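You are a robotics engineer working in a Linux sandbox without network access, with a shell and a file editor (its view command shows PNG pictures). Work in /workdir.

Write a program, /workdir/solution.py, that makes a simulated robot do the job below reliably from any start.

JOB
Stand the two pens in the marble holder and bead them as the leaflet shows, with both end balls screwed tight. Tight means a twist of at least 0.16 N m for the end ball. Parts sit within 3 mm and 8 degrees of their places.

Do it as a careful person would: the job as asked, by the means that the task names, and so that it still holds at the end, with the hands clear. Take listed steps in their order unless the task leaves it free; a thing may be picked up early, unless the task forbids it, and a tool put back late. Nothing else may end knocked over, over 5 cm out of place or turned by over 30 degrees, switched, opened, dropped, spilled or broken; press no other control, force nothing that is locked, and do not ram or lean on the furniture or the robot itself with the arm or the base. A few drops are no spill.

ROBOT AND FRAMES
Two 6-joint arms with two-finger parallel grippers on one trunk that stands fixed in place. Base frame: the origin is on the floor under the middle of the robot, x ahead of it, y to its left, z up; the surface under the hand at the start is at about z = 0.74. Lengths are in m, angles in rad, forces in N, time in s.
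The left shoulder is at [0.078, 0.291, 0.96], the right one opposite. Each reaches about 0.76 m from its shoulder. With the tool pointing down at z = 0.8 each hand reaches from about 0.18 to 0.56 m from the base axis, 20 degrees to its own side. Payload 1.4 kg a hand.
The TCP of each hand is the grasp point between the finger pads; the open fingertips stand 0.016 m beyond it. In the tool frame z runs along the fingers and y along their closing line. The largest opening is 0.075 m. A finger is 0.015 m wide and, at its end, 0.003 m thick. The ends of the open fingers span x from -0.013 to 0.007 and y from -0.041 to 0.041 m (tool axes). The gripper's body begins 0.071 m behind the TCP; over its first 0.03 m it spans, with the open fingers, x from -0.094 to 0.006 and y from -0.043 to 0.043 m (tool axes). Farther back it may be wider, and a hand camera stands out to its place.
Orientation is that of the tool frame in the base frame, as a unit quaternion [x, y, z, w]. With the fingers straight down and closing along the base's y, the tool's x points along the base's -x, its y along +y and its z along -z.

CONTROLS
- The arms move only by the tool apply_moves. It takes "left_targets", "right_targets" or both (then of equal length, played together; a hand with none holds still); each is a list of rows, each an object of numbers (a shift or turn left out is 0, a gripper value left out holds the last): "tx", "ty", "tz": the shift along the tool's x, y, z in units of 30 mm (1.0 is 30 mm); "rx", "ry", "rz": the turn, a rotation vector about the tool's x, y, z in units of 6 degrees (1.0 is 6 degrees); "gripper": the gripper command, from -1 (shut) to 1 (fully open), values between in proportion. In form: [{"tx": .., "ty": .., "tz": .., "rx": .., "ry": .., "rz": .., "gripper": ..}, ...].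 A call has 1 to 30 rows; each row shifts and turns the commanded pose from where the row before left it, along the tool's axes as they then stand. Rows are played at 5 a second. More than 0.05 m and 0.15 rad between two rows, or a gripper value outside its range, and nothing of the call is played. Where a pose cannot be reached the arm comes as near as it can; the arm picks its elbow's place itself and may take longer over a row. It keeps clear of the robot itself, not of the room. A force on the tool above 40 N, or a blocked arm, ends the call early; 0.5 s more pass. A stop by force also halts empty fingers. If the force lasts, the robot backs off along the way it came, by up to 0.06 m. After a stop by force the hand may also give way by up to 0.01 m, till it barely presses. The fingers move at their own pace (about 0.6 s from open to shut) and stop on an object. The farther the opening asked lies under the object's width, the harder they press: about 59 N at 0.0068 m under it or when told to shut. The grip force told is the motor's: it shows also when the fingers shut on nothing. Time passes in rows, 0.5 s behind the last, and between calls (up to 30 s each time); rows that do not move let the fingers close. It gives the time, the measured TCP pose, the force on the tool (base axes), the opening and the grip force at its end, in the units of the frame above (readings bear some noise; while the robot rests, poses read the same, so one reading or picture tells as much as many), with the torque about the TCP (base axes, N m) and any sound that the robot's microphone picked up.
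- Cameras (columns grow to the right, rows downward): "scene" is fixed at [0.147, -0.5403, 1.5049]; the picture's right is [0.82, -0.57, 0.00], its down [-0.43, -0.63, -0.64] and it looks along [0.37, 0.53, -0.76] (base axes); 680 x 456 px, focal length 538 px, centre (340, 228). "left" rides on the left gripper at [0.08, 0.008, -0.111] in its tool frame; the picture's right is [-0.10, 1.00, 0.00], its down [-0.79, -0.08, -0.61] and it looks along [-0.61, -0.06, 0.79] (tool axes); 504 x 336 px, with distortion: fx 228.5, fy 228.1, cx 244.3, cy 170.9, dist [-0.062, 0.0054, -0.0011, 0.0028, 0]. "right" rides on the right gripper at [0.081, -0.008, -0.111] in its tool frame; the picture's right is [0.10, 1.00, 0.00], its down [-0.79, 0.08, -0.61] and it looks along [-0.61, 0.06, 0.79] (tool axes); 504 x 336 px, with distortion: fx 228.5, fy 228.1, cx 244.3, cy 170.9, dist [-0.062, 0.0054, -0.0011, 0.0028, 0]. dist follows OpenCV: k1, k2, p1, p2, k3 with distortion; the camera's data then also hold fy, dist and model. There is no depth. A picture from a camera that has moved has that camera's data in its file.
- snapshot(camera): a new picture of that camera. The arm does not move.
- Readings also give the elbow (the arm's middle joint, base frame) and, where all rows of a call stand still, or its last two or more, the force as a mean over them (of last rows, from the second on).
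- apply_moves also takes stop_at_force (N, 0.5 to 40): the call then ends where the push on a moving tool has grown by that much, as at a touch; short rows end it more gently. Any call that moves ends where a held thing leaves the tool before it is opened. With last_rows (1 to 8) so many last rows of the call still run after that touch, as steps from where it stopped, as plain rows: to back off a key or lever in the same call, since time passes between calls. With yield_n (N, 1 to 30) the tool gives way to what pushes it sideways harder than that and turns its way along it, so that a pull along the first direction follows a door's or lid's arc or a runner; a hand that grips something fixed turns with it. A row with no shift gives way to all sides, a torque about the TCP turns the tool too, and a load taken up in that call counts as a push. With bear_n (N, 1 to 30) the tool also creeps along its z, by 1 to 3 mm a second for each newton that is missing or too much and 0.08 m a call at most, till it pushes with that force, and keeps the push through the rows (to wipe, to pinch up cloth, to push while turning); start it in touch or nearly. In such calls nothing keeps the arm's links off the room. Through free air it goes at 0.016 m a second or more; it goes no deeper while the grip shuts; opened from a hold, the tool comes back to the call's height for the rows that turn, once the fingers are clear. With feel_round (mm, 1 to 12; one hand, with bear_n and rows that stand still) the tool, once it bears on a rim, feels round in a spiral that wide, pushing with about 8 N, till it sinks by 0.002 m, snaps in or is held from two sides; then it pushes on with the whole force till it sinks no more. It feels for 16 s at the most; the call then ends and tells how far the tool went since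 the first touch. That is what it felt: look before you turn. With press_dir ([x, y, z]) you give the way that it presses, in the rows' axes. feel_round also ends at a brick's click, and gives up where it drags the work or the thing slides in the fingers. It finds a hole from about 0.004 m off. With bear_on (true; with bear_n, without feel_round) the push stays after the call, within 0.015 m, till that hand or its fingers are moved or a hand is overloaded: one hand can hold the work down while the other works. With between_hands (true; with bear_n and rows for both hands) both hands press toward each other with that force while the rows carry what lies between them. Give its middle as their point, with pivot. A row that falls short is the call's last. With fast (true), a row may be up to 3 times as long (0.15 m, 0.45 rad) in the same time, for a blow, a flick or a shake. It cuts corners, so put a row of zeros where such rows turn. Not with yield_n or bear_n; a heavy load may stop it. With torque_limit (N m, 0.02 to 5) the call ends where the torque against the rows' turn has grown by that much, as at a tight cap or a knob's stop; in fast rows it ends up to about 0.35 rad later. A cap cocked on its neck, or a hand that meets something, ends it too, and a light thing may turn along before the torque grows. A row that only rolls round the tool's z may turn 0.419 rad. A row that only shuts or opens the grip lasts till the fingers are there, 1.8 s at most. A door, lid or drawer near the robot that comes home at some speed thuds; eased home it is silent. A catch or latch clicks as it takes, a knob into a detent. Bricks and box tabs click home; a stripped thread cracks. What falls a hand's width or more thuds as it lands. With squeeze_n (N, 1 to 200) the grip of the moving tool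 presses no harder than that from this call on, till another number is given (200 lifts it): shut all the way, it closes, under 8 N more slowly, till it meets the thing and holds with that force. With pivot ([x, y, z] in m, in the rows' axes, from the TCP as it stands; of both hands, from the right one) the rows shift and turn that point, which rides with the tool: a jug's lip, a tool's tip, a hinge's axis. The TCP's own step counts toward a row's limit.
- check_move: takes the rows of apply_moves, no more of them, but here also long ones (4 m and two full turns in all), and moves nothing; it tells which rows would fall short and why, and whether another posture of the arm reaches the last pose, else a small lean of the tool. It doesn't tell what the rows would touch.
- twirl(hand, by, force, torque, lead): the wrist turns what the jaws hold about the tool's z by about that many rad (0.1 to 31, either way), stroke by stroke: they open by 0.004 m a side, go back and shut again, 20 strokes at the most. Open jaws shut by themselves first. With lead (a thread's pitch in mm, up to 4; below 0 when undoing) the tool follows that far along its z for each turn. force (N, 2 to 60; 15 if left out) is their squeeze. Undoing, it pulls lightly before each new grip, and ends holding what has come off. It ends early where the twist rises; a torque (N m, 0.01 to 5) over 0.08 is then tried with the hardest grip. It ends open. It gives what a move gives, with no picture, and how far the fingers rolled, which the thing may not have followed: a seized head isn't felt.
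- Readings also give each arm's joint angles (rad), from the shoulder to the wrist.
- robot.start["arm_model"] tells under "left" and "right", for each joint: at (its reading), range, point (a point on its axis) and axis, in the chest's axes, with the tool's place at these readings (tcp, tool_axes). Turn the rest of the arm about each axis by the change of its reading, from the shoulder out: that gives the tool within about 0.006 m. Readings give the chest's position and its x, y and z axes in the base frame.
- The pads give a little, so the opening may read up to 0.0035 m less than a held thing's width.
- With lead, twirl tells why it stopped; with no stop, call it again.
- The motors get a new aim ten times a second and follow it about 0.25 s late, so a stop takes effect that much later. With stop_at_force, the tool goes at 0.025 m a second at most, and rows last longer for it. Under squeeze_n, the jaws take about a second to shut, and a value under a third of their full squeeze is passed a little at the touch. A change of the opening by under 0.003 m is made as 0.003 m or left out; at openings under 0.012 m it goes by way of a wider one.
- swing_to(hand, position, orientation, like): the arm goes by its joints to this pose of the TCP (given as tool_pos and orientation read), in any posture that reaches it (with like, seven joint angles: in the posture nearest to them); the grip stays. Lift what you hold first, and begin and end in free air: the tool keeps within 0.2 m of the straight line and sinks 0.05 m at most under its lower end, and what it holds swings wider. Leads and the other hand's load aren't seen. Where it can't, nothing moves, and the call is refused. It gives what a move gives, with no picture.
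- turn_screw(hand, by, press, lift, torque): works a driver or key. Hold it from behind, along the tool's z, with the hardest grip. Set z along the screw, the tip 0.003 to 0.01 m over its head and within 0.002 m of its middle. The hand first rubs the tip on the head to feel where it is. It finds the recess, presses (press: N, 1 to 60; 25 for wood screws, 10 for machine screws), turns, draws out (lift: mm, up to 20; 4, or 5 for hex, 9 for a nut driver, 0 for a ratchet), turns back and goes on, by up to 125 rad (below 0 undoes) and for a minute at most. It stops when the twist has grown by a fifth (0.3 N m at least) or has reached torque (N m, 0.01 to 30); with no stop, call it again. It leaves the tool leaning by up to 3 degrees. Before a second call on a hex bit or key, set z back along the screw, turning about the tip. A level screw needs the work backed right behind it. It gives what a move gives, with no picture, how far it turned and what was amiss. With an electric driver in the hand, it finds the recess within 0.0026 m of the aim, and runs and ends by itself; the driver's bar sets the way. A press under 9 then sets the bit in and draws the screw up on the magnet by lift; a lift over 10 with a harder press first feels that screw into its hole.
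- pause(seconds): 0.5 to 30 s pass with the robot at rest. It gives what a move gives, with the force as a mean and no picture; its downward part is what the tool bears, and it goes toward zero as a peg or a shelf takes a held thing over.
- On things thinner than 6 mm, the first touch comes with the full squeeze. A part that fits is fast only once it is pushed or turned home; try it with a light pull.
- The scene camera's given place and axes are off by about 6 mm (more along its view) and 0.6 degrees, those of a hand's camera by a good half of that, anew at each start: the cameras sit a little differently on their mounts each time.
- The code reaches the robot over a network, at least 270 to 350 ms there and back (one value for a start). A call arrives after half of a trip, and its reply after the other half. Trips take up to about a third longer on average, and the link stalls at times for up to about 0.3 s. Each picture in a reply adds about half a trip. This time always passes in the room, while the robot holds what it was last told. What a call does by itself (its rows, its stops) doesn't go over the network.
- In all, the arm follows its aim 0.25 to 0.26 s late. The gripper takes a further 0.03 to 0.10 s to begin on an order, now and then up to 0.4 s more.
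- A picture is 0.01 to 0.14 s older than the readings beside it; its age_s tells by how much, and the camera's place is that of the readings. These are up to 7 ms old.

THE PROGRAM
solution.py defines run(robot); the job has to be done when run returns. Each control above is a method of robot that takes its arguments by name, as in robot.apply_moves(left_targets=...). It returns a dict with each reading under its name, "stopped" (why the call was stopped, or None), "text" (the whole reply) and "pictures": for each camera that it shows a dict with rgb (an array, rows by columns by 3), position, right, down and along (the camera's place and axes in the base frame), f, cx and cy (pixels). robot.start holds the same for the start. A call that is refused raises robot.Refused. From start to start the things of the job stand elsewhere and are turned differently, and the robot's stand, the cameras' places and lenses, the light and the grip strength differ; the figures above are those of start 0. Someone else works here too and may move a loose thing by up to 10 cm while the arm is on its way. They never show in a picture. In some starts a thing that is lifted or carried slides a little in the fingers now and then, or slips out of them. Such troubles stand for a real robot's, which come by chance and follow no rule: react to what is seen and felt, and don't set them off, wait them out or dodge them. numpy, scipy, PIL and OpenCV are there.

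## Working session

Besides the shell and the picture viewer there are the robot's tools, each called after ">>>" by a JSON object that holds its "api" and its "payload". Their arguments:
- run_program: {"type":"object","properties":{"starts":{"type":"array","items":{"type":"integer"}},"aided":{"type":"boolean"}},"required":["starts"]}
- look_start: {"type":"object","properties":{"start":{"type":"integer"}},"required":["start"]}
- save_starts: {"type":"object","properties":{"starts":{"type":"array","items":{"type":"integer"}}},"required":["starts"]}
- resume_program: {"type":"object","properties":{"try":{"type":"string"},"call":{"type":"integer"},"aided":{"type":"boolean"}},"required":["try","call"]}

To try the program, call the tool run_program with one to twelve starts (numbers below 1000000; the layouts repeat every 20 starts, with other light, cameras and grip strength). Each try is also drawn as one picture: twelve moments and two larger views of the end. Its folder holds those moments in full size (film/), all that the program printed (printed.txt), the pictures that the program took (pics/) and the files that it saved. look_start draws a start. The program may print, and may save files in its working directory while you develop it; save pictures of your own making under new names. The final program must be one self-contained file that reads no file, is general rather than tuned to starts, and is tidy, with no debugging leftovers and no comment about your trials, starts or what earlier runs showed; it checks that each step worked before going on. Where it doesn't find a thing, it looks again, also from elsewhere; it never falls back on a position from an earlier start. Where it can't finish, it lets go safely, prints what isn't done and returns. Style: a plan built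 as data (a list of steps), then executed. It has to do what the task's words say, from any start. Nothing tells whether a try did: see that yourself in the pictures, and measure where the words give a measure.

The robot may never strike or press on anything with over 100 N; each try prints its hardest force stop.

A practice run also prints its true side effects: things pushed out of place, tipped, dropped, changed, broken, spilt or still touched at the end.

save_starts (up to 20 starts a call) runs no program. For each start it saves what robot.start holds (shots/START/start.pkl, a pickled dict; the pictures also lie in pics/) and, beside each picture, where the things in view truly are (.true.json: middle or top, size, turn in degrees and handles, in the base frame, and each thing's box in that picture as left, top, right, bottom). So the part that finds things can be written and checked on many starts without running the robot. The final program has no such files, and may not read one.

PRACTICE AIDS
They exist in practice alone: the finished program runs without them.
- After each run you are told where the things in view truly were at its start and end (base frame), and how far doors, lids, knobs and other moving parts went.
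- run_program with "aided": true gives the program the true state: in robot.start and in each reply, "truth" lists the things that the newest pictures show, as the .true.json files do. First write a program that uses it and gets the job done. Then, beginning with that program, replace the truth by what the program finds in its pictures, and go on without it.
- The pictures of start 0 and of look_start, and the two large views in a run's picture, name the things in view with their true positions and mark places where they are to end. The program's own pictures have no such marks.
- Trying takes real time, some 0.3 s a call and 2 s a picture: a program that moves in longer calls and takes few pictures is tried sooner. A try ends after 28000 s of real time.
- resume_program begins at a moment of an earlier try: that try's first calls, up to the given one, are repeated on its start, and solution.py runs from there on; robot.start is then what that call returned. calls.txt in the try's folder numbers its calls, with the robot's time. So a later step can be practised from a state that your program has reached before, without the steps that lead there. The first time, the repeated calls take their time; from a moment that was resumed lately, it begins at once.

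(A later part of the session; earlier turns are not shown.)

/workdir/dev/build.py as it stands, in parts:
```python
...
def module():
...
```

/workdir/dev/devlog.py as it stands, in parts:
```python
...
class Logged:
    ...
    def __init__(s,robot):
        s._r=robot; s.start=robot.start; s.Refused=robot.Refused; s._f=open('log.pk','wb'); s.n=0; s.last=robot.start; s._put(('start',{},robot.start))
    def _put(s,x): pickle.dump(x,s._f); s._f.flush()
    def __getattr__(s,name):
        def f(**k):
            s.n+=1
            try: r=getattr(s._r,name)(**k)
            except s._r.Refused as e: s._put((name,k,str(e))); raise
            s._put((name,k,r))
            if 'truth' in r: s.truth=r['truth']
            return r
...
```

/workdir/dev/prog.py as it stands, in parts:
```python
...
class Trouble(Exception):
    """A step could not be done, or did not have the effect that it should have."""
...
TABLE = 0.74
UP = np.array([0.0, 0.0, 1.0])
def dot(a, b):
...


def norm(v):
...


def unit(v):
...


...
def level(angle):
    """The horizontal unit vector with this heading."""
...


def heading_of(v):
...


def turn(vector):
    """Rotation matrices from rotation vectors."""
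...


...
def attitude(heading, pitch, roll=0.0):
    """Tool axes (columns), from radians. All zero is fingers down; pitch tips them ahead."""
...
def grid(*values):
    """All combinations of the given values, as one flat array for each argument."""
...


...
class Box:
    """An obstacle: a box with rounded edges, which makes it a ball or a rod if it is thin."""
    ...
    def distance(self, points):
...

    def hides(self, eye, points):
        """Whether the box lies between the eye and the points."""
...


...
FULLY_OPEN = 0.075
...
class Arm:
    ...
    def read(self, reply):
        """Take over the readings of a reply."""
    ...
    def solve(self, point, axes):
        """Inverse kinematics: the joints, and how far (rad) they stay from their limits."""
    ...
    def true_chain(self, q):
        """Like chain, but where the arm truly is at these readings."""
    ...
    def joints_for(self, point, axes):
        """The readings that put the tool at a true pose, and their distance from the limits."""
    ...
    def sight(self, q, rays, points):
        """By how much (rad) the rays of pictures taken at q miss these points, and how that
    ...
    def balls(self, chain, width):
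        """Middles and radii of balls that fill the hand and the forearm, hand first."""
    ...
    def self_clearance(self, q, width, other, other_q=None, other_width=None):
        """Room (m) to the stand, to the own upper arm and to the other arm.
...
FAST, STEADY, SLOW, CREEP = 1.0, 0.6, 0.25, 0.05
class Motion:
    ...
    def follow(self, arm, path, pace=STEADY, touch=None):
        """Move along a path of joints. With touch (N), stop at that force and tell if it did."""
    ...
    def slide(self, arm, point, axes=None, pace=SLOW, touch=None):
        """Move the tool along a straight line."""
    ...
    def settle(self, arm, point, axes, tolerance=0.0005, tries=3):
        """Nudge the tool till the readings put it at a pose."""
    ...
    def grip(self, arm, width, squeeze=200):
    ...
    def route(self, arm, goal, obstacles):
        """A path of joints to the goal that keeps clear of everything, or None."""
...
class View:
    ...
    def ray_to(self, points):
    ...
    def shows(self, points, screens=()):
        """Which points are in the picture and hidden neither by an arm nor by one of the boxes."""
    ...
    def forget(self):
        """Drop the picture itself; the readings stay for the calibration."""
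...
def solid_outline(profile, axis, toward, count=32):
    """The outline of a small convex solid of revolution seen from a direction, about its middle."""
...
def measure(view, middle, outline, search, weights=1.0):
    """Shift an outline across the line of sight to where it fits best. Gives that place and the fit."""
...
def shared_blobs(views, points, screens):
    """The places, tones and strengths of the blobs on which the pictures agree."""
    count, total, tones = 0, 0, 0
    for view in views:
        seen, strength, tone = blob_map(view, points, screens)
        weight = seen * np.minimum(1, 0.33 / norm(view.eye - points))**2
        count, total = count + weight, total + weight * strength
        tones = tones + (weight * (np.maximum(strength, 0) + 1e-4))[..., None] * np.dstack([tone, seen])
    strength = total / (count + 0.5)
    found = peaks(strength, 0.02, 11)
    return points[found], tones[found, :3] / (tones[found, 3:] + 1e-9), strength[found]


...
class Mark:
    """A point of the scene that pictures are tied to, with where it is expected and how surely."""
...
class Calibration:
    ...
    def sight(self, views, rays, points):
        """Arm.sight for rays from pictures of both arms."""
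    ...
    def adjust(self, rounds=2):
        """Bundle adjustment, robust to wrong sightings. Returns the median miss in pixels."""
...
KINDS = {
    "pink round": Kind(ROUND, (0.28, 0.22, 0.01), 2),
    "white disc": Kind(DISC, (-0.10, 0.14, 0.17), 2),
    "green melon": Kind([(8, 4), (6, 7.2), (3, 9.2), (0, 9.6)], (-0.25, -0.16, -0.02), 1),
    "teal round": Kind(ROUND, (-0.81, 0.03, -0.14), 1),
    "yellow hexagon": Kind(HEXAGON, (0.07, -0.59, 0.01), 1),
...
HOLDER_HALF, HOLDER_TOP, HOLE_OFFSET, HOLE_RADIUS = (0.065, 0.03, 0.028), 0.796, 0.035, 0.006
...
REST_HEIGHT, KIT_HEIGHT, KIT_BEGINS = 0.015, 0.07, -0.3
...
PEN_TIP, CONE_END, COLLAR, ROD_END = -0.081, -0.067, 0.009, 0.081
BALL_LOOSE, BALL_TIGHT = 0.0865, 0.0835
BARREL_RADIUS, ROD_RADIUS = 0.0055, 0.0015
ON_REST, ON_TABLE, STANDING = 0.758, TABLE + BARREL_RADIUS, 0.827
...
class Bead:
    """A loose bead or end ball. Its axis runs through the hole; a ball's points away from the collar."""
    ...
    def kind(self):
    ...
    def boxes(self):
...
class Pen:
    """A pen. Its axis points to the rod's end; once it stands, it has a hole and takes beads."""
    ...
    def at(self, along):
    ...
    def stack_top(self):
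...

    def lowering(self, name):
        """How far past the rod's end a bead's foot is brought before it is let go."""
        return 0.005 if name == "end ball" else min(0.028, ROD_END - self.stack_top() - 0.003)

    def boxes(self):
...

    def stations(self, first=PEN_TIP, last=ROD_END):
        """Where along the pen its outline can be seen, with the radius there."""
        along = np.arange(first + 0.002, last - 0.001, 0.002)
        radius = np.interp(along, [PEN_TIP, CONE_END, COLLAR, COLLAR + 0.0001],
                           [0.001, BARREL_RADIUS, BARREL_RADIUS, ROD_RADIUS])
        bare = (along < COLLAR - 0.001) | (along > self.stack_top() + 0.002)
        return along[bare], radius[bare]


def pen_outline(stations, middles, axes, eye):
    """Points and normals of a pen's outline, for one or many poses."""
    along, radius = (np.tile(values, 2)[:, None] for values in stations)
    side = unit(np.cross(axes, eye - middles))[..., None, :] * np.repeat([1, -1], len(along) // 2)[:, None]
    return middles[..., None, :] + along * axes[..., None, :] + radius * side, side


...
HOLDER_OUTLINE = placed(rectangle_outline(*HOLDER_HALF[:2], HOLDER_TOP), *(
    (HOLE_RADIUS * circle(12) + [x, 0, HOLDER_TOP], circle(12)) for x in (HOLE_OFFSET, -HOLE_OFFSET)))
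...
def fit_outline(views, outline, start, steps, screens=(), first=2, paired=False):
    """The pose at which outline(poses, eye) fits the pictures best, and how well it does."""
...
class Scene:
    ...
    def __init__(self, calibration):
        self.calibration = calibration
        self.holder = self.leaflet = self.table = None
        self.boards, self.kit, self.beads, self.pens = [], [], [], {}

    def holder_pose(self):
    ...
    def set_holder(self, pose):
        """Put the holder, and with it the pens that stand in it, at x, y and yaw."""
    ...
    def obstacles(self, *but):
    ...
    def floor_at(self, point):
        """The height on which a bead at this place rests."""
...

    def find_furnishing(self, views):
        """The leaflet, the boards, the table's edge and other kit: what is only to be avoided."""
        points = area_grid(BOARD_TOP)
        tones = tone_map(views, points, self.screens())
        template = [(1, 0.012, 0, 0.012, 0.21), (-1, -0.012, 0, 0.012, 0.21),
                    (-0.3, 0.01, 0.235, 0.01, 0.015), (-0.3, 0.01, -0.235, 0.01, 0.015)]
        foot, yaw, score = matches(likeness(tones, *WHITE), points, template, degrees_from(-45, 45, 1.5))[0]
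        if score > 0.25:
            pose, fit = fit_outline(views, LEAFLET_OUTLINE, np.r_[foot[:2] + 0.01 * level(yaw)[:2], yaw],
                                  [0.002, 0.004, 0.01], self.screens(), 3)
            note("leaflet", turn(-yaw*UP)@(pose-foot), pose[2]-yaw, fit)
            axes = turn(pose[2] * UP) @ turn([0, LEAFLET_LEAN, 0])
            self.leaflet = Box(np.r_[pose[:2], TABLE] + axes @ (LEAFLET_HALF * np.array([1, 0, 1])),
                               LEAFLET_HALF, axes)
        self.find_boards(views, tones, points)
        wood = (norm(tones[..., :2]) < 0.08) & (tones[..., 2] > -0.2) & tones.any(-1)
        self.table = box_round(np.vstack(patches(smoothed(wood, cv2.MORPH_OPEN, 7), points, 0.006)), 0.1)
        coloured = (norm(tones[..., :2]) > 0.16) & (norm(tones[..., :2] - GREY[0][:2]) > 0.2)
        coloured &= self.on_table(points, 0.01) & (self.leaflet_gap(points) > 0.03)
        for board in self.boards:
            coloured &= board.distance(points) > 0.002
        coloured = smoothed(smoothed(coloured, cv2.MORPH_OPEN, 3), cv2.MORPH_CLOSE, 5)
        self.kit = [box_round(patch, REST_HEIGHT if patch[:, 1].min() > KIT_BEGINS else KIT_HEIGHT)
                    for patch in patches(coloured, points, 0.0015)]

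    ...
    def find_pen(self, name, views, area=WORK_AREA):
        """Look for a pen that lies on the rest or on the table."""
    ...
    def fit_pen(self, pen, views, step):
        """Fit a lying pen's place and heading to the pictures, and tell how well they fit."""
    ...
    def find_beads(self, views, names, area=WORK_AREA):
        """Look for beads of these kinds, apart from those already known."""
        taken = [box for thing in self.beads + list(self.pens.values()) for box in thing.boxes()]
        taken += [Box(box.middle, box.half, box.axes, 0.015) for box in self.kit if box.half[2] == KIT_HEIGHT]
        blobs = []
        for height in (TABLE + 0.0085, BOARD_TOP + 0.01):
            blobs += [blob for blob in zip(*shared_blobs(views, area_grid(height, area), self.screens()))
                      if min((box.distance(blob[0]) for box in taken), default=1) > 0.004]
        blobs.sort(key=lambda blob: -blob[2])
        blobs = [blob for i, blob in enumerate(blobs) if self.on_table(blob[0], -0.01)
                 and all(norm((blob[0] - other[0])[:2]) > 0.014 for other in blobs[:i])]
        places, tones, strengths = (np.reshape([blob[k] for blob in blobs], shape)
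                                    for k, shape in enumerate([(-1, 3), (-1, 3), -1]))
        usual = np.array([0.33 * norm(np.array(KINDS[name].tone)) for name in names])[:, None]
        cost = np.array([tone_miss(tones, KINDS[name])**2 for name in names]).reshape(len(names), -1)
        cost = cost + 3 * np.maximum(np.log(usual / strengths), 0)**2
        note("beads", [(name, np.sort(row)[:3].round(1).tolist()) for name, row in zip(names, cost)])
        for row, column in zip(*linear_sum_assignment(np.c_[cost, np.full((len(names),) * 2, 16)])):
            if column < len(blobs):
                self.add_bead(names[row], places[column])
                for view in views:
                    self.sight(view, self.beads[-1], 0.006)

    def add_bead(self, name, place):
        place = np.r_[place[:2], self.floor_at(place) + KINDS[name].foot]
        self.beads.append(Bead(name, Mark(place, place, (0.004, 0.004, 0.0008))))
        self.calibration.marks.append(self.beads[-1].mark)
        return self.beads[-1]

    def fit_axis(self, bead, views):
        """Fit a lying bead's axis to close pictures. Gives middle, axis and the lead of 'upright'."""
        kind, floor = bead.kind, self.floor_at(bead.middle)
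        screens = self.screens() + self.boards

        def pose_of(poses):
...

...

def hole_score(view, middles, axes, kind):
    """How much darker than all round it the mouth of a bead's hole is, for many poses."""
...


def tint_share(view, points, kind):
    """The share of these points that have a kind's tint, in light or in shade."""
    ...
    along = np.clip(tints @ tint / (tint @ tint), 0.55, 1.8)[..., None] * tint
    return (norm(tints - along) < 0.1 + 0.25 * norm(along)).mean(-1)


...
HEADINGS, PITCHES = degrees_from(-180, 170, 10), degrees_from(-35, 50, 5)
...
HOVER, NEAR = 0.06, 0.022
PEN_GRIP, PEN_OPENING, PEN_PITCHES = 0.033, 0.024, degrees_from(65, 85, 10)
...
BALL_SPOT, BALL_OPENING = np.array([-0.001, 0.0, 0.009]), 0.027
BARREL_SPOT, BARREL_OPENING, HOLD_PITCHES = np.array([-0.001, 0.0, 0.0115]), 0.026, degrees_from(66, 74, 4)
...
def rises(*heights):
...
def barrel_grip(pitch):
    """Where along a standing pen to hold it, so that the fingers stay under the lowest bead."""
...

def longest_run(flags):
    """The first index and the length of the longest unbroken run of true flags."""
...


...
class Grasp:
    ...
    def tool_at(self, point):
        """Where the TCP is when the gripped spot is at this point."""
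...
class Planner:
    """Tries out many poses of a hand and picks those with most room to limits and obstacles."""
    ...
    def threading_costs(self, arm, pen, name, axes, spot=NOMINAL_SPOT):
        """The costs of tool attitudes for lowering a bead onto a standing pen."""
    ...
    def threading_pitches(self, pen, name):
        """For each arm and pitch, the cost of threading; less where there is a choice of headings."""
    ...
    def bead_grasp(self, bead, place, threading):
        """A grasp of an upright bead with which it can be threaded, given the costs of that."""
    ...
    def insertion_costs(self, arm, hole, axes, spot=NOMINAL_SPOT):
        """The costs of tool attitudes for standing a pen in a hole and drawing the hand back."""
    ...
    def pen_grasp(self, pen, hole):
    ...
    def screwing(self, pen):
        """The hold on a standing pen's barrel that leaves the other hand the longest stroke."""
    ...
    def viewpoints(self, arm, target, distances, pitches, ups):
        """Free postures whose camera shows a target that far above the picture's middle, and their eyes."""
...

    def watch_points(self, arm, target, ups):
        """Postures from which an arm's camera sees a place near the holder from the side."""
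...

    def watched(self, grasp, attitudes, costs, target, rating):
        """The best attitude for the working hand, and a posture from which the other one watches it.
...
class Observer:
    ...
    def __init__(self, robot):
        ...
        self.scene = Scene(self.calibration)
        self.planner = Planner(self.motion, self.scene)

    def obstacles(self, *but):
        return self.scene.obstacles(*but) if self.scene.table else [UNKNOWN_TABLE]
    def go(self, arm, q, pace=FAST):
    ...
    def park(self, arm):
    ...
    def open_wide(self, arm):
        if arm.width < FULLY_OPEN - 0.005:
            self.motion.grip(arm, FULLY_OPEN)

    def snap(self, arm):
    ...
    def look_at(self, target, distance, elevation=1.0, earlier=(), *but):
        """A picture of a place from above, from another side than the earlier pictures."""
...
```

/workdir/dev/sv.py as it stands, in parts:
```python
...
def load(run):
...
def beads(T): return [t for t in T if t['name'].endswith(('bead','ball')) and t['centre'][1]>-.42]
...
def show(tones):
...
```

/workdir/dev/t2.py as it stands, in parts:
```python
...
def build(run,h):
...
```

View /workdir/runs/032_start18/pics/000_scene.png

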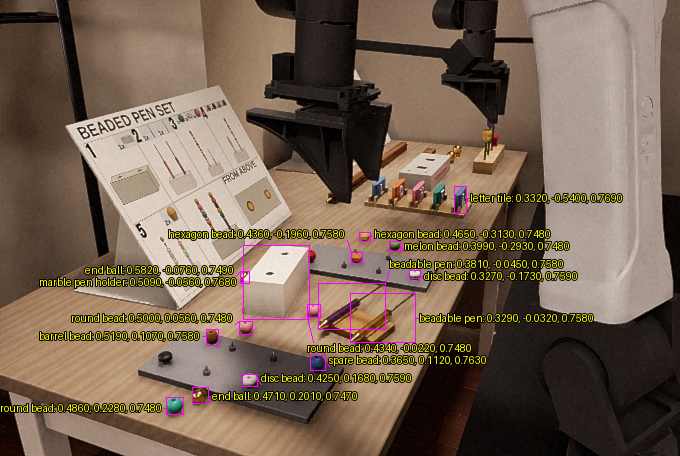

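```bash
cd /workdir; python3 - <<'E'
p='src/p4_scene.py'; s=open(p).read()

s=s.replace('''    def lowering(self, name):''','''    def seats(self):
        """How far along the pen the middle of each of its beads lies."""
        kinds = [KINDS[name] for name in self.beads]
        middles = COLLAR + np.cumsum([kind.height for kind in kinds]) - [kind.foot for kind in kinds]
        return [BALL_LOOSE if name == "end ball" else middle for name, middle in zip(self.beads, middles)]

    def lowering(self, name):''')

old=s[s.index("    def stations("):s.index("def pen_outline(")]
new='''    def stations(self):
        """Where along the pen its outline can be seen, with the radius there."""
        first = HOLDER_TOP - STANDING if self.hole else PEN_TIP
        along = np.arange(first + 0.002, (COLLAR if "end ball" in self.beads else ROD_END) - 0.001, 0.002)
        along = along[(along < COLLAR - 0.001) | (along > self.stack_top() + 0.002)]
        radius = np.interp(along, [PEN_TIP, CONE_END, COLLAR, COLLAR + 0.0001],
                           [0.001, BARREL_RADIUS, BARREL_RADIUS, ROD_RADIUS])
        return (np.r_[along, np.add.outer(self.seats(), [-0.001, 0, 0.001]).ravel()],
                np.r_[radius, np.repeat([KINDS[name].profile[:, 1].max() for name in self.beads], 3)])


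'''
s=s.replace(old,new)

s=s.replace('''        self.boards, self.kit, self.beads, self.pens = [], [], [], {}
''','''        self.boards, self.kit, self.beads, self.pens, self.decoys = [], [], [], {}, []
''')
s=s.replace('''        taken += [Box(box.middle, box.half, box.axes, 0.015) for box in self.kit if box.half[2] == KIT_HEIGHT]
''','''        taken += [Box(box.middle, box.half, box.axes, 0.015) for box in self.kit if box.half[2] == KIT_HEIGHT]
        taken += self.decoys
''')
old=s[s.index("    def add_bead("):s.index("    def fit_axis(")]
new='''    def add_bead(self, name, place):
        self.beads.append(Bead(name, self.new_mark(np.r_[place[:2], self.floor_at(place) + KINDS[name].foot])))
        return self.beads[-1]

    def new_mark(self, place):
        self.calibration.marks.append(Mark(place, place, (0.004, 0.004, 0.0008)))
        return self.calibration.marks[-1]

'''
s=s.replace(old,new)
s=s.replace('''    def find_furnishing(self, views):''','''    def track_holder(self, views):
        """Where the pictures show the holder, or None if it is not where it was."""
        start = self.holder_pose()
        screens = [box for pen in self.pens.values() if pen.hole for box in pen.boxes()[1:]]
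        pose, fit = fit_outline(views, HOLDER_OUTLINE, start, [0.0012, 0.0012, 0.015], screens, 3)
        note("track", (pose - start) * 1e3, fit)
        return pose if fit > 0.2 else None

    def find_furnishing(self, views):''')
s=s.replace('''def hole_score(''','''def sideways(view, point):
    """The level direction across the line of sight."""
    return unit(np.cross(UP, point - view.eye))


def fit_lean(view, pen, along, screens, reach):
    """How far across the line of sight a point of an upright pen truly lies, and the fit."""
    stations, side = pen.stations(), sideways(view, pen.middle)
    points, normals = pen_outline(stations, pen.middle, pen.axis, view.eye)
    levers = np.tile(stations[0] - along, 2)
    share = np.stack([1 - levers / levers[0], levers / levers[0]])
    shifts, fit = fit_outline([view], lambda shifts, _: (points + (shifts @ share)[..., None] * side, normals),
                              np.zeros(2), [0.0006, 0.0006], screens, int(reach / 0.0006), True)
    return shifts[0], fit


def fingers_hide(arm, eye, points):
    """Whether one of an arm's fingers is between the eye and points that lie between its pads."""
    tcp, axes = arm.pose()
    eye, points = (eye - tcp) @ axes, (points - tcp) @ axes
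    hidden = np.zeros(len(points), bool)
    for plane in np.sign(eye[1]) * (arm.width / 2 + np.array([0.0, 0.004])) if abs(eye[1]) > 0.02 else ():
        x, _, z = (points + ((plane - points[:, 1]) / (eye[1] - points[:, 1]))[:, None] * (eye - points)).T
        hidden |= (z < 0.0165) & (x < 0.007) & (x > -0.008 - 0.65 * (0.016 - z))
    return hidden


def fit_bead(view, name, middle, axis, search, hand=None):
    """Where across the line of sight a bead near this place lies, or None. A hand may be holding it."""
    points, normals = solid_outline(KINDS[name].profile, axis, unit(view.eye - middle))
    seen = ~fingers_hide(hand, view.eye, middle + points) if hand else view.shows(middle + points)
    if seen.mean() < 0.3:
        return None
    found, fit = measure(view, middle, (points, normals), search, seen / seen.mean())
    inner = found + 0.7 * points[seen]
    share = tint_share(view, inner[~fingers_hide(hand, view.eye, inner)] if hand else inner, KINDS[name])
    note("bead", name, view.arm.name, seen.mean(), fit, share, (found - middle) * 1e3)
    return found if fit > 0.25 and share > 0.4 else None


def hole_score(''')
s=s.replace("    return (norm(tints - along) < 0.1 + 0.25 * norm(along)).mean(-1)","    return (norm(tints - along) < 0.1 + 0.25 * norm(along)).sum() / max(len(points), 1)")
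open(p,'w').write(s)

p='src/p6_look.py'; s=open(p).read()
s=s.replace('''        if arm.width < FULLY_OPEN - 0.005:
''','''        if arm.width < FULLY_OPEN - 0.005 and not len(arm.load):
''')
s+='''
    def tidy_up(self):
        for view in self.calibration.views:
            view.forget()

    def look_round(self, target, distance, count, *but):
        views = []
        for _ in range(count):
            views.append(self.look_at(target, distance, 1.0, views, *but))
        return views

    def search(self, near, find):
        """Look round a place, then over the whole table, till find(views, area) has success."""
        everywhere = np.stack(grid([0.3, 0.5], [-0.28, -0.06, 0.16, 0.34], [TABLE]), -1)
        for place in [near] + sorted(everywhere, key=lambda place: norm(place - near)):
            self.tidy_up()
            try:
                views = self.look_round(np.r_[place[:2], TABLE], 0.3, 3)
            except Trouble:
                continue
            if find(views, place[:2] + np.array([[-0.17], [0.17]])):
                return
        raise Trouble("it is nowhere to be seen")

    def find_holder(self):
        """Find the holder after it has been moved, keeping well above wherever it may be."""
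        scene = self.scene
        keep_out = Box(scene.holder.middle, (0.08, 0.05, 0.15), scene.holder.axes)
        scene.kit.append(keep_out)
        try:
            self.search(scene.holder.middle, scene.find_holder)
        finally:
            scene.kit = [box for box in scene.kit if box is not keep_out]

    def check_holder(self):
        pose = self.scene.track_holder(self.look_round(self.scene.holder.middle + 0.028 * UP, 0.26, 1))
        if pose is None:
            self.find_holder()
        else:
            self.scene.set_holder(pose)

    def locate_pen(self, name):
        """Look closely at a lying pen, and search for it if it is not where it was."""
        scene = self.scene

        def find(views, area):
            return scene.find_pen(name, views, area)

        near = scene.pens[name].at(-0.02) if name in scene.pens else self.last_seen
        for _ in range(3):
            if name in scene.pens:
                near = scene.pens[name].at(-0.02)
                views = self.look_round(near, 0.22, 2)
                del scene.pens[name]
                if find(views, near[:2] + np.array([[-0.08], [0.08]])):
                    return scene.pens[name]
            self.search(near, find)
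        raise Trouble(f"the {name} pen cannot be made out")

    def examine(self, bead):
        """Look closely at a lying bead for its place and its axis. False if it is not there."""
        scene, views, fit = self.scene, [], None
        bead.mark = scene.new_mark(bead.middle)
        for elevation in (1.15, 0.7, 1.3, 0.9):
            views.append(self.look_at(bead.middle, 0.18, elevation, views, bead))
            if scene.sight(views[-1], bead, 0.008) is not None:
                self.calibration.adjust()
            if len(views) - len(bead.mark.sightings) > 1:
                break
            fit = scene.fit_axis(bead, views) if len(bead.mark.sightings) > 1 else None
            if fit and fit[2] > 0.02:
                break
        if not fit:
            return False
        bead.mark.sightings.clear()
        bead.mark, bead.axis = scene.new_mark(fit[0]), fit[1]
        for view in views:
            scene.sight(view, bead, 0.002)
        self.calibration.adjust()
        note("examined", bead.name, bead.middle, bead.axis, fit[2], len(views))
        return True

    def locate_bead(self, name):
        """A lying bead of this kind, closely looked at. It is searched for if need be."""
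        scene, near, doubted = self.scene, self.last_seen, False

        def known():
            return [bead for bead in scene.beads if bead.name == name]

        def find(views, area):
            scene.find_beads(views, [name], area)
            return known()

        for _ in range(5):
            if not known():
                self.search(near, find)
                doubted = True
            bead = min(known(), key=lambda bead: norm(bead.middle - scene.holder.middle))
            if self.examine(bead):
                return bead
            scene.beads.remove(bead)
            scene.decoys += bead.boxes() * doubted
            near = near if doubted else bead.middle
        raise Trouble(f"the {name} cannot be made out")
'''
s=s.replace('''        self.planner = Planner(self.motion, self.scene)
''','''        self.planner = Planner(self.motion, self.scene)
        self.last_seen = np.array([0.4, 0.0, TABLE])
''')
s=s.replace('''        for view in views:
            view.forget()

    def tidy_up''','''
    def tidy_up''')
open(p,'w').write(s)
E
cat > src/p7_hands.py <<'E'


# ----------------------------------------------------------------------------------------------
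# Handling
# ----------------------------------------------------------------------------------------------

GENTLE, FULL = 25, 200
GAP, STAND_OFF = 0.008, 0.05
TIGHT, THREAD_TURNS = 0.13, 6.0


class Aim:
    """Where in the plane a tool has to be, from a first guess and from offsets seen sideways."""

    def __init__(self, guess):
        self.matrix = np.eye(3) / 0.003**2
        self.vector = self.matrix @ guess

    def add(self, direction, point):
        """Along this direction, the tool has to be level with the point."""
        weight = np.outer(direction, direction) / 0.0004**2
        self.matrix, self.vector = self.matrix + weight, self.vector + weight @ point

    @property
    def point(self):
        return np.linalg.solve(self.matrix, self.vector)

    def trials(self, step):
        """The best point, then others beside it, first along the direction that is least sure."""
        unsure = np.r_[np.linalg.eigh(self.matrix[:2, :2])[1][:, 0], 0]
        return [self.point + step * way for way in (0, unsure, -unsure)]


class Hands(Observer):
    """The skills: picking up, putting down, standing a pen, threading and screwing."""

    def __init__(self, robot):
        super().__init__(robot)
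        self.held = self.grasp = None

    def hold(self, thing, grasp):
        """Note what a hand holds now, as balls in its tool frame."""
        self.held, self.grasp = thing, grasp
        if isinstance(thing, Pen):
            along = np.linspace(PEN_TIP + 0.004, ROD_END, 14)[:, None] - PEN_GRIP
            grasp.arm.load = np.c_[grasp.spot + along * thing.axis @ grasp.axes, [0.006] * len(along)]
        else:
            grasp.arm.load = np.r_[grasp.spot, thing.kind.foot][None]

    def held_pose(self):
        """Where the gripped spot is now, and the axis of the held thing."""
        tcp, axes = self.grasp.arm.pose()
        return tcp + axes @ self.grasp.spot, axes @ self.grasp.axes.T @ self.held.axis

    def release(self):
        self.last_seen = self.held_pose()[0]
        self.motion.grip(self.grasp.arm, self.grasp.opening)
        self.held, self.grasp.arm.load = None, np.zeros((0, 4))

    def check_grip(self):
        """Raise if the thing is not between the fingers, or has slipped out."""
        width, arm = 2 * ROD_RADIUS if isinstance(self.held, Pen) else self.held.kind.width, self.grasp.arm
        if not max(width - 0.006, 0.0012) < arm.width < width + 0.002:
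            name, width = self.held.name, arm.width
            self.release()
            raise Trouble(f"the {arm.name} hand does not hold the {name}: it is {1000 * width:.1f} mm open")

    def lift(self, arm, height):
        point = arm.pose()[0]
        self.motion.slide(arm, point + min(0.015, height) * UP, touch=25)
        self.motion.slide(arm, point + height * UP, pace=STEADY)

    def descend(self, arm, point, axes, touch, pace=SLOW):
        """Go down to a pose, or till something is touched. Gives how far above it the tool ends."""
        self.motion.slide(arm, point, axes, pace, touch)
        return (arm.pose()[0] - point)[2]

    def reach_for(self, grasp, sighted):
        """Bring the open hand round a lying thing. sighted(view) gives the spot to grip, or None."""
        arm, motion, point = grasp.arm, self.motion, sighted(None)
        self.park(motion.other(arm))
        self.go(arm, arm.joints_for(grasp.tool_at(point) + HOVER * UP, grasp.axes)[0])
        motion.grip(arm, grasp.opening)
        seen = 0
        for height in (HOVER, NEAR):
            motion.slide(arm, grasp.tool_at(point) + height * UP, grasp.axes)
            found = sighted(self.snap(arm))
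            point, seen = (point, seen) if found is None else (found, seen + 1)
        if not seen:
            raise Trouble("the part is no longer where it was")
        motion.settle(arm, grasp.tool_at(point) + NEAR * UP, grasp.axes, 0.001)
        if self.descend(arm, grasp.tool_at(point), grasp.axes, 12) > 0.003:
            raise Trouble("the fingers met something on the way down")
        motion.settle(arm, grasp.tool_at(point), grasp.axes, 0.001, 1)
        tcp, axes = arm.pose()
        return replace(grasp, axes=axes, spot=(point - tcp) @ axes * [1, 0, 1])

    def reach_for_bead(self, bead, grasp):
        def sighted(view):
            if view is None:
                return bead.middle
            if self.scene.sight(view, bead, 0.005) is None:
                return None
            self.calibration.adjust()
            ray = view.axes @ bead.mark.sightings[-1][1]
            return view.eye + ray * dot(ray, bead.middle - view.eye)

        return self.reach_for(grasp, sighted)

    def pick_bead(self, bead, grasp):
        grasp = self.reach_for_bead(bead, grasp)
        self.motion.grip(grasp.arm, 0, GENTLE)
        self.scene.beads.remove(bead)
        self.hold(bead, grasp)
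        self.lift(grasp.arm, HOVER)
        self.check_grip()
        note("picked", bead.name, grasp.arm.name, grasp.spot * 1e3, grasp.arm.width * 1e3)

    def pick_pen(self, pen, grasp):
        views = []

        def sighted(view):
            views.extend([view] if view else [])
            if view and self.scene.fit_pen(pen, views, 0.001) < 0.2:
                return None
            return pen.at(PEN_GRIP)

        grasp = self.reach_for(grasp, sighted)
        self.motion.grip(grasp.arm, 0, FULL)
        del self.scene.pens[pen.name]
        self.hold(pen, grasp)
        self.lift(grasp.arm, HOVER)
        self.check_grip()
        note("picked", pen.name, grasp.arm.name, grasp.spot * 1e3, grasp.arm.width * 1e3)

    def put_down(self, axes, place):
        """Set the held thing down, with the gripped spot at about this place."""
        arm, thing = self.grasp.arm, self.held
        point = place - axes @ self.grasp.spot
        self.park(self.motion.other(arm))
        self.go(arm, arm.joints_for(point + HOVER * UP, axes)[0], STEADY)
        self.check_grip()
        self.motion.slide(arm, point + 0.008 * UP, axes)
        self.descend(arm, point - 0.002 * UP, axes, 5, CREEP)
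        middle, axis = self.held_pose()
        self.release()
        self.lift(arm, HOVER)
        if isinstance(thing, Pen):
            self.scene.pens[thing.name] = Pen(thing.name, middle - PEN_GRIP * axis, axis)
        else:
            self.scene.add_bead(thing.name, middle)

    def line_up(self, axes, guess, watch, offset, tolerance):
        """Move the held thing over its target by what both cameras show.

        offset(view) tells how far across the view the target lies from it, or gives None.
        """
        arm, aim = self.grasp.arm, Aim(guess)
        for _ in range(3):
            self.motion.settle(arm, aim.point, axes)
            tcp, seen = arm.pose()[0], 0
            for camera in watch:
                view = self.snap(camera)
                shift = offset(view)
                if shift is not None:
                    side = sideways(view, self.held_pose()[0])
                    aim.add(side, tcp + shift * side)
                    seen += 1
            if not seen:
                raise Trouble("the target is not where it was")
            note("line up", (aim.point - guess) * 1e3, (aim.point - tcp) * 1e3)
            if norm((aim.point - tcp)[:2]) < tolerance:
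                break
        return aim

    def take_positions(self, target, axes, post):
        """Bring the held thing high over its target, check the holder, and post the other hand."""
        arm, other = self.grasp.arm, self.motion.other(self.grasp.arm)
        self.go(arm, arm.joints_for(target - axes @ self.grasp.spot, axes)[0], STEADY)
        self.check_grip()
        path = None if post is None else self.motion.route(other, post, self.obstacles())
        if path is None:
            return [arm]
        self.motion.follow(other, path, FAST)
        self.open_wide(other)
        return [arm, other]

    def insert_pen(self, side):
        """Stand the held pen in a hole."""
        scene, pen, grasp, arm = self.scene, self.held, self.grasp, self.grasp.arm
        attitudes = upright_attitudes(grasp.axes, pen.axis)
        load, arm.load = arm.load, arm.load[:0]
        costs = self.planner.insertion_costs(arm, side, attitudes, grasp.spot)
        arm.load, length = load, PEN_GRIP - PEN_TIP
        axes, post = self.planner.watched(
            grasp, attitudes, costs, scene.hole(side) + (length + GAP) * UP, scene.hole(side) + 0.03 * UP,
            lambda axes, ways: 2 * dot(ways, axes[:, 2])**2 + 3 * (ways[:, 2] - 0.5)**2)
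        watch = self.take_positions(scene.hole(side) + (length + 0.03) * UP, axes, post)

        def offset(view):
            spot, axis = self.held_pose()
            shift, fit = fit_lean(view, Pen(pen.name, spot - PEN_GRIP * axis, axis), PEN_TIP, [], 0.012)
            pose = scene.track_holder([view])
            note("pen", view.arm.name, shift * 1e3, fit)
            if pose is None or fit < 0.2:
                return None
            hole = np.r_[pose[:2], 0] + side * HOLE_OFFSET * level(pose[2])
            return dot(hole - spot + length * axis, sideways(view, spot)) - shift

        guess = scene.hole(side) + (length + GAP) * UP - axes @ grasp.spot
        for point in self.line_up(axes, guess, watch[1:], offset, 0.002).trials(0.004):
            self.motion.settle(arm, point, axes, 0.001)
            short = self.descend(arm, point - (GAP + HOLDER_TOP - STANDING - PEN_TIP) * UP, axes, 10)
            note("inserted", short * 1e3, arm.force)
            self.check_grip()
            if short < 0.015:
                break
            self.lift(arm, point[2] - arm.pose()[0][2])
        else:
            raise Trouble(f"the {pen.name} pen does not go into its hole")
        self.release()
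        scene.pens[pen.name] = Pen(pen.name, pen.middle, pen.axis, side)
        scene.set_holder(scene.holder_pose())
        self.motion.slide(arm, arm.pose()[0] - 0.03 * axes[:, 2])

    def slip_on(self, pen):
        """Lower the held bead or end ball onto a pen's rod and let it go."""
        scene, name, grasp, arm = self.scene, self.held.name, self.grasp, self.grasp.arm
        attitudes = upright_attitudes(grasp.axes, self.held.axis)
        costs = self.planner.threading_costs(arm, pen, name, attitudes, grasp.spot)
        above = pen.at(ROD_END) + (KINDS[name].foot + GAP) * UP
        axes, post = self.planner.watched(grasp, attitudes, costs, above, above - 0.025 * UP, bead_rating)
        watch = self.take_positions(above + 0.02 * UP, axes, post)

        def offset(view):
            middle = fit_bead(view, name, *self.held_pose(), 0.004, arm)
            shift, fit = fit_lean(view, pen, ROD_END, scene.screens(pen), 0.007)
            note("rod", view.arm.name, shift * 1e3, fit)
            if middle is None or fit < 0.2:
                return None
            return dot(pen.at(ROD_END) - middle, sideways(view, middle)) + shift

        for point in self.line_up(axes, above - axes @ grasp.spot, watch, offset, 0.0006).trials(0.002):
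            self.motion.settle(arm, point, axes)
            self.motion.slide(arm, point - 0.005 * UP, axes)
            self.motion.settle(arm, point - 0.005 * UP, axes)
            note("before", (arm.pose()[0] - point) * 1e3)
            depth = pen.lowering(name) + 0.003 * (name == "end ball")
            short = self.descend(arm, point - (GAP + depth) * UP, axes, 7)
            note("lowered", short * 1e3, arm.force, (arm.pose()[0] - point) * 1e3)
            self.check_grip()
            if self.ball_is_on(pen, watch[-1]) if name == "end ball" else short < depth - 0.007:
                break
            self.lift(arm, point[2] - arm.pose()[0][2])
        else:
            raise Trouble(f"the {name} does not go onto the rod")
        self.release()
        pen.beads.append(name)
        self.lift(arm, max(above[2] + 0.02 - arm.pose()[0][2], 0.03))
        return watch[-1]

    def ball_is_on(self, pen, camera):
        """Whether the held end ball has sunk over the rod's end, as told by its height over the beads."""
        view, below = self.snap(camera), pen.at(pen.seats()[-1])
        ball = fit_bead(view, "end ball", *self.held_pose(), 0.004, self.grasp.arm)
        bead = fit_bead(view, pen.beads[-1], below, UP, 0.005)
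        if ball is None or bead is None:
            return self.held_pose()[0][2] < pen.at(BALL_LOOSE)[2] + 0.0025
        toward = unit(view.eye - below)
        rise = (ball - bead - dot(ball - bead, toward) * toward)[2] / (1 - toward[2]**2)
        note("ball", (rise - BALL_LOOSE + pen.seats()[-1]) * 1e3, (self.held_pose()[0] - pen.at(BALL_LOOSE)) * 1e3)
        return rise < BALL_LOOSE - pen.seats()[-1] + 0.0025

    def sight_ball(self, ball, arm):
        """Tie the calibration to an end ball on its pen, as this arm's camera sees it now."""
        view = self.snap(arm)
        found = fit_bead(view, ball.name, ball.middle, UP, 0.006)
        if found is not None:
            ball.mark.sightings.append((view, view.ray_to(found), 0.2))
            self.calibration.adjust()
        return found is not None

    def survey_ball(self, pen, plan, place):
        """Look at a pen's end ball from along the stroke, ending above the stroke's beginning."""
        ball, arm, seen = Bead("end ball", self.scene.new_mark(place)), plan.turner, 0
        for heading in plan.headings[[-1, len(plan.headings) // 2, 0]]:
            axes = attitude(heading, plan.pitch)
            self.go(arm, arm.joints_for(ball.middle - axes @ BALL_SPOT + 0.028 * UP, axes)[0])
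            seen += self.sight_ball(ball, arm)
        if seen < 2:
            raise Trouble(f"the {pen.name} pen's end ball is not where it was")
        note("ball at", ball.middle * 1e3, (ball.middle - place) * 1e3)
        return ball

    def hold_barrel(self, pen, plan, ball):
        grasp, arm, motion = plan.hold, plan.hold.arm, self.motion
        along = barrel_grip(np.arccos(-grasp.axes[2, 2]))
        leaning = replace(pen, axis=unit(ball.middle - self.scene.hole(pen.hole)))
        leaning.middle = ball.middle - BALL_LOOSE * leaning.axis
        point = grasp.tool_at(leaning.at(along))
        self.go(arm, arm.joints_for(point - 0.045 * grasp.axes[:, 2], grasp.axes)[0])
        motion.grip(arm, grasp.opening)
        motion.slide(arm, point - 0.02 * grasp.axes[:, 2], grasp.axes)
        view = self.snap(arm)
        shift, fit = fit_lean(view, leaning, along, [self.scene.holder], 0.006)
        note("barrel", shift * 1e3, fit)
        if fit < 0.2:
            raise Trouble(f"the {pen.name} pen is not where it was")
        point = point + shift * sideways(view, pen.middle)
        motion.slide(arm, point, grasp.axes, touch=12)
        motion.settle(arm, point, grasp.axes)
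        motion.grip(arm, 0, FULL)
        note("holding", arm.width * 1e3, arm.force)
        if abs(arm.width - 2 * BARREL_RADIUS) > 0.0025:
            raise Trouble(f"the {arm.name} hand missed the {pen.name} pen's barrel")

    def stroke(self, plan, middle, headings, pace):
        """Swing the turning hand round the ball's axis. Gives the twist that it then reads."""
        arm, axes = plan.turner, attitude(headings, plan.pitch)
        self.motion.follow(arm, arm.joints_for(middle - axes @ BALL_SPOT, axes)[0], pace)
        return (arm.torque - np.cross(arm.pose()[1] @ BALL_SPOT, arm.force))[2]

    def screw_down(self, pen, plan):
        """Hold a pen's barrel and turn its end ball, stroke by stroke, till the fingers slip on it."""
        arm, motion, headings = plan.turner, self.motion, plan.headings
        self.park(plan.hold.arm)
        ball = self.survey_ball(pen, plan, pen.at(BALL_LOOSE))
        self.hold_barrel(pen, plan, ball)
        motion.grip(arm, BALL_OPENING)
        top = self.survey_ball(pen, plan, ball.middle).middle
        axes = attitude(headings[0], plan.pitch)
        motion.slide(arm, top - axes @ BALL_SPOT, axes, touch=12)
        free = self.stroke(plan, top, headings, STEADY)
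        turns = tight = 0
        while tight < 2:
            if turns > THREAD_TURNS + 4:
                raise Trouble(f"the {pen.name} pen's end ball does not get tight")
            middle = top - (BALL_LOOSE - BALL_TIGHT) * min(turns / THREAD_TURNS, 1) * UP
            self.stroke(plan, middle, headings[::-1], FAST)
            motion.settle(arm, middle - axes @ BALL_SPOT, axes)
            firm = turns > THREAD_TURNS - 1
            motion.grip(arm, 0, FULL if firm else GENTLE)
            width = arm.width
            twist = self.stroke(plan, middle, headings, STEADY) - free
            note("stroke", turns, twist, free, width * 1e3, arm.width * 1e3, arm.force, plan.hold.arm.torque[2])
            motion.grip(arm, BALL_OPENING)
            if abs(width - KINDS["end ball"].width + 0.001) > 0.003:
                raise Trouble(f"the {arm.name} hand missed the {pen.name} pen's end ball")
            turns += np.ptp(headings) / (2 * np.pi)
            tight = tight + 1 if firm and twist > TIGHT else 0
        self.lift(arm, 0.03)
        self.let_go_of_barrel(plan.hold.arm)

    def let_go_of_barrel(self, arm):
        self.motion.grip(arm, BARREL_OPENING)
        point, axes = arm.pose()
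        self.motion.slide(arm, point - 0.045 * axes[:, 2])
E
cat > src/p8_job.py <<'E'


# ----------------------------------------------------------------------------------------------
# The job
# ----------------------------------------------------------------------------------------------

ATTEMPTS = 5


class Job(Hands):
    """The steps of the plan. Each can be begun anew after trouble."""

    def hole_on(self, side):
        """The hole that is on the robot's left (1) or right (-1), or the one that is still free."""
        taken = [pen.hole for pen in self.scene.pens.values() if pen.hole]
        return -taken[0] if taken else side * (1 if self.scene.holder.axes[1, 0] > 0 else -1)

    def stand(self, name, side):
        self.check_holder()
        pen = self.locate_pen(name)
        grasp = self.planner.pen_grasp(pen, self.hole_on(side))
        if not grasp:
            raise Trouble(f"the {name} pen is out of reach")
        self.pick_pen(pen, grasp)
        self.insert_pen(self.hole_on(side))

    def fetch(self, name, pen):
        """Pick up a bead so that it can be threaded, setting it down elsewhere first if need be."""
        threading = self.planner.threading_pitches(pen, name)
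        for _ in range(4):
            bead = self.locate_bead(name)
            grasp = self.planner.bead_grasp(bead, bead.middle, threading) if bead.axis[2] > 0.99 else None
            if grasp:
                return self.pick_bead(bead, grasp)
            transfer = self.planner.transfer(bead, threading)
            if not transfer:
                raise Trouble(f"the {name} is out of reach")
            self.pick_bead(bead, transfer[0])
            self.put_down(transfer[1].axes, transfer[2])
        raise Trouble(f"the {name} will not stand upright")

    def thread(self, pen_name, name):
        pen = self.scene.pens[pen_name]
        self.fetch(name, pen)
        view = self.snap(self.slip_on(pen))
        if fit_bead(view, name, pen.at(pen.seats()[-1]), UP, 0.004) is None:
            note("NOT SEEN")

    def tighten(self, pen_name):
        pen = self.scene.pens[pen_name]
        self.check_holder()
        plan = self.planner.screwing(pen)
        if not plan:
            raise Trouble(f"the hands cannot both get at the {pen_name} pen")
        self.screw_down(pen, plan)

    def recover(self):
        raise SystemExit

    def attempt(self, action, arguments):
        for _ in range(ATTEMPTS):
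            self.tidy_up()
            note("STEP", action.__name__, *arguments)
            try:
                action(self, *arguments)
                return True
            except Trouble as trouble:
                print(f"Trouble: {trouble}")
                return False
        return False


LEFT, RIGHT = 1, -1
PLAN = [
    ("find the parts", Job.survey),
    ("stand the gold pen in the holder", Job.stand, "gold", LEFT),
    ("stand the purple pen in the holder", Job.stand, "purple", RIGHT),
    *((f"thread a {bead} on the gold pen", Job.thread, "gold", bead)
      for bead in ("pink round", "white disc", "green melon", "white disc", "pink round")),
    *((f"thread the {bead} on the purple pen", Job.thread, "purple", bead)
      for bead in ("teal round", "yellow hexagon", "brown barrel", "orange hexagon")),
    ("set an end ball on the gold pen", Job.thread, "gold", "end ball"),
    ("screw the gold pen's end ball tight", Job.tighten, "gold"),
    ("set an end ball on the purple pen", Job.thread, "purple", "end ball"),
    ("screw the purple pen's end ball tight", Job.tighten, "purple"),
]


def run(robot):
    job = Job(robot)
    for index, (_, action, *arguments) in enumerate(PLAN):
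        if not job.attempt(action, arguments):
            print("Not done: " + "; ".join(step[0] for step in PLAN[index:]))
            break
    else:
        print("Both pens stand beaded in the holder, with their end balls tight.")
    for arm in job.arms:
        job.park(arm)
E
python3 - <<'E'
p='/workdir/src/p5_plan.py'; s=open(p).read()
old=s[s.index("    def watch_points("):]
new='''    def watched(self, grasp, attitudes, costs, place, target, rating):
        """The best attitude for holding a thing at a place, and a posture for watching the target.

        rating(axes, ways) tells how badly a hand in that attitude is seen from those directions.
        """
        arm, other = grasp.arm, self.motion.other(grasp.arm)
        q, eyes = self.viewpoints(other, target, [0.18, 0.2, 0.23, 0.27, 0.32], [5, 20, 35, 50, 65, 80], [0, 9])
        plain = 8 * (norm(eyes - target) - 0.18) + sum(
            3 * box.hides(target, eyes) for box in self.scene.screens() if box.distance(target) > 0.02)
        best = (np.inf, None, None)
        for i in np.argsort(costs)[:np.isfinite(costs).sum()]:
            working = arm.joints_for(place - attitudes[i] @ grasp.spot + rises(-0.035, 0.03)[:, 0], attitudes[i])[0]
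            cost = plain + rating(attitudes[i], unit(eyes - target))
            middles, radii = arm.balls(arm.true_chain(working.mean(0)), arm.width)
            for middle, radius in zip(middles[radii > 0.0105], radii[radii > 0.0105]):
                cost += 5 * Box(middle, (0, 0, 0), radius=0.8 * radius).hides(target, eyes)
            order = np.argsort(cost)[:80]
            for pose in working:
                order = order[other.self_clearance(q[order], FULLY_OPEN, arm, pose) > 0.012] if len(order) else order
            option = (costs[i] + cost[order[0]], i, q[order[0]]) if len(order) else (costs[i] + 9, i, None)
            best = min(best, option, key=lambda option: option[0])
        if best[1] is None:
            raise Trouble(f"the {arm.name} hand cannot get there the way it holds the part")
        note("watched", best[0], costs[best[1]], np.degrees(heading_of(attitudes[best[1]][:, 1])) - 90)
        return attitudes[best[1]], best[2]
'''
s=s.replace(old,new)
s=s.replace('''def longest_run(''','''def upright_attitudes(axes, axis):
    """The tool attitudes in which a thing, gripped with these axes, has its axis upright."""
    lean = np.cross(axis, UP)
    righted = turn(unit(lean) * np.arctan2(norm(lean), axis[2])) @ axes
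    return turn(HEADINGS[:, None] * UP) @ righted


def bead_rating(axes, ways):
    """A held bead is best watched from the side and a little from the front, past the finger."""
    ahead = np.cross(axes[:, 1], UP)
    azimuth = np.arccos(np.clip(dot(unit(ways * [1, 1, 0]), ahead), -1, 1))
    return 2 * np.minimum((azimuth - 0.95)**2, 0.15 + (azimuth - 1.9)**2) + 3 * (ways[:, 2] - 0.15)**2


def longest_run(''')
open(p,'w').write(s)
E
cat > dev/shim.py <<'E'
"runs the built program with a log of all calls and with its notes printed"
import sys; sys.path[:0]=['/workdir/dev']
import numpy as np, time, traceback
import prog
from devlog import Logged
np.set_printoptions(precision=2,suppress=True,linewidth=200)
def fmt(w):
    if isinstance(w,(float,np.floating)): return '%.3g'%w
    if isinstance(w,np.ndarray): return '['+' '.join('%.4g'%round(float(x),3 if np.abs(w).max()<1.01 else 1) for x in w.ravel())+']'
    return str(w)
def run(robot,out=None):
    r=Logged(robot); f=open('notes.txt','w')
    def note(*w): f.write('%d %.0f '%(r.n,r.clock)+' '.join(map(fmt,w))+'\n'); f.flush()
    prog.note=note
    prog.print=lambda *a:(print(*a),note('PRINT',*a))
    try: prog.run(r)
    except Exception: note(traceback.format_exc()); print(traceback.format_exc()[-600:])
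E
python3 - <<'E'
p='/workdir/dev/devlog.py'; s=open(p).read()
s=s.replace("s.n=0; s.last","s.n=0; s.clock=0; s.last").replace("            if 'truth' in r","            s.clock=r.get('clock',s.clock)\n            if 'truth' in r")
open(p,'w').write(s)
E
cat > dev/go.sh <<'E'
#!/bin/bash
# builds the program and freezes it for the next tries
cd /workdir/dev; python3 -c "import build; build.module()" || exit 1
cat > /workdir/solution.py <<'F'
import sys; sys.path[:0]=['/workdir/dev']
from shim import run
F
E
chmod +x dev/go.sh; dev/go.sh; cat dev/devlog.py | head -20; python3 -m pyflakes dev/prog.py 2>&1 | head
```

```text
import pickle,os
class Logged:
    "records every call for offline replay"
    def __init__(s,robot):
        s._r=robot; s.start=robot.start; s.Refused=robot.Refused; s._f=open('log.pk','wb'); s.n=0; s.clock=0; s.last=robot.start; s._put(('start',{},robot.start))
    def _put(s,x): pickle.dump(x,s._f); s._f.flush()
    def __getattr__(s,name):
        def f(**k):
            s.n+=1
            try: r=getattr(s._r,name)(**k)
            except s._r.Refused as e: s._put((name,k,str(e))); raise
            s._put((name,k,r))
            s.clock=r.get('clock',s.clock)
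            if 'truth' in r: s.truth=r['truth']
            return r
        return f
def records(run):
    with open(f'/workdir/runs/{run}/log.pk','rb') as f:
        while True:
            try: yield pickle.load(f)
python3.13: No module named pyflakes
```

```bash
cd /workdir; cat > dev/shim.py <<'E'
"runs the built program with a log of all calls, its notes saved, and a checkpoint before each step"
import sys; sys.path[:0]=['/workdir/dev']
import numpy as np, time, traceback, pickle, glob
import prog
from devlog import Logged
def fmt(w):
    if isinstance(w,(float,np.floating)): return '%.3g'%w
    if isinstance(w,np.ndarray): return '['+' '.join('%.4g'%round(float(x),3 if np.abs(w).max()<1.01 else 1) for x in w.ravel())+']'
    return str(w)
def run(robot,resume=None,last=99,hook=None):
    r=Logged(robot); f=open('notes.txt','w'); t0=time.process_time()
    def note(*w): f.write('%d %.0f '%(r.n,r.clock)+' '.join(map(fmt,w))+'\n'); f.flush()
    prog.note=note
    prog.print=lambda *a:(print(*a),note('PRINT',*a))
    attempt=prog.Job.attempt; plan=list(prog.PLAN); first=0
    if resume:
        first=resume[1]; job,r.n=pickle.load(open('/workdir/runs/%s/step%02d.pk'%resume,'rb')); job.motion.robot=r
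        prog.Job.__new__=lambda cls,*a:job
        prog.Job.__init__=lambda *a:None
    prog.PLAN[:]=plan[first:last+1]; count=[first]
    def wrapped(s,action,arguments):
        s.tidy_up(); s.motion.robot=None; pickle.dump((s,r.n),open('step%02d.pk'%count[0],'wb')); s.motion.robot=r
        note('CHECKPOINT',count[0],'cpu %.0f'%(time.process_time()-t0)); count[0]+=1
        if hook: hook(s,count[0]-1)
        return attempt(s,action,arguments)
    prog.Job.attempt=wrapped
    try: prog.run(r)
    except Exception: note(traceback.format_exc()); print(traceback.format_exc()[-700:])
    note('END cpu %.0f'%(time.process_time()-t0))
E
cat > dev/go.sh <<'E'
#!/bin/bash
# builds the program; go.sh [arguments for shim.run]
cd /workdir/dev; python3 -c "import build; build.module()" || exit 1
cat > /workdir/solution.py <<F
import sys; sys.path[:0]=['/workdir/dev']
import shim
def run(robot): shim.run(robot,$1)
F
E
dev/go.sh "last=3"
```

```text
(no output)
```

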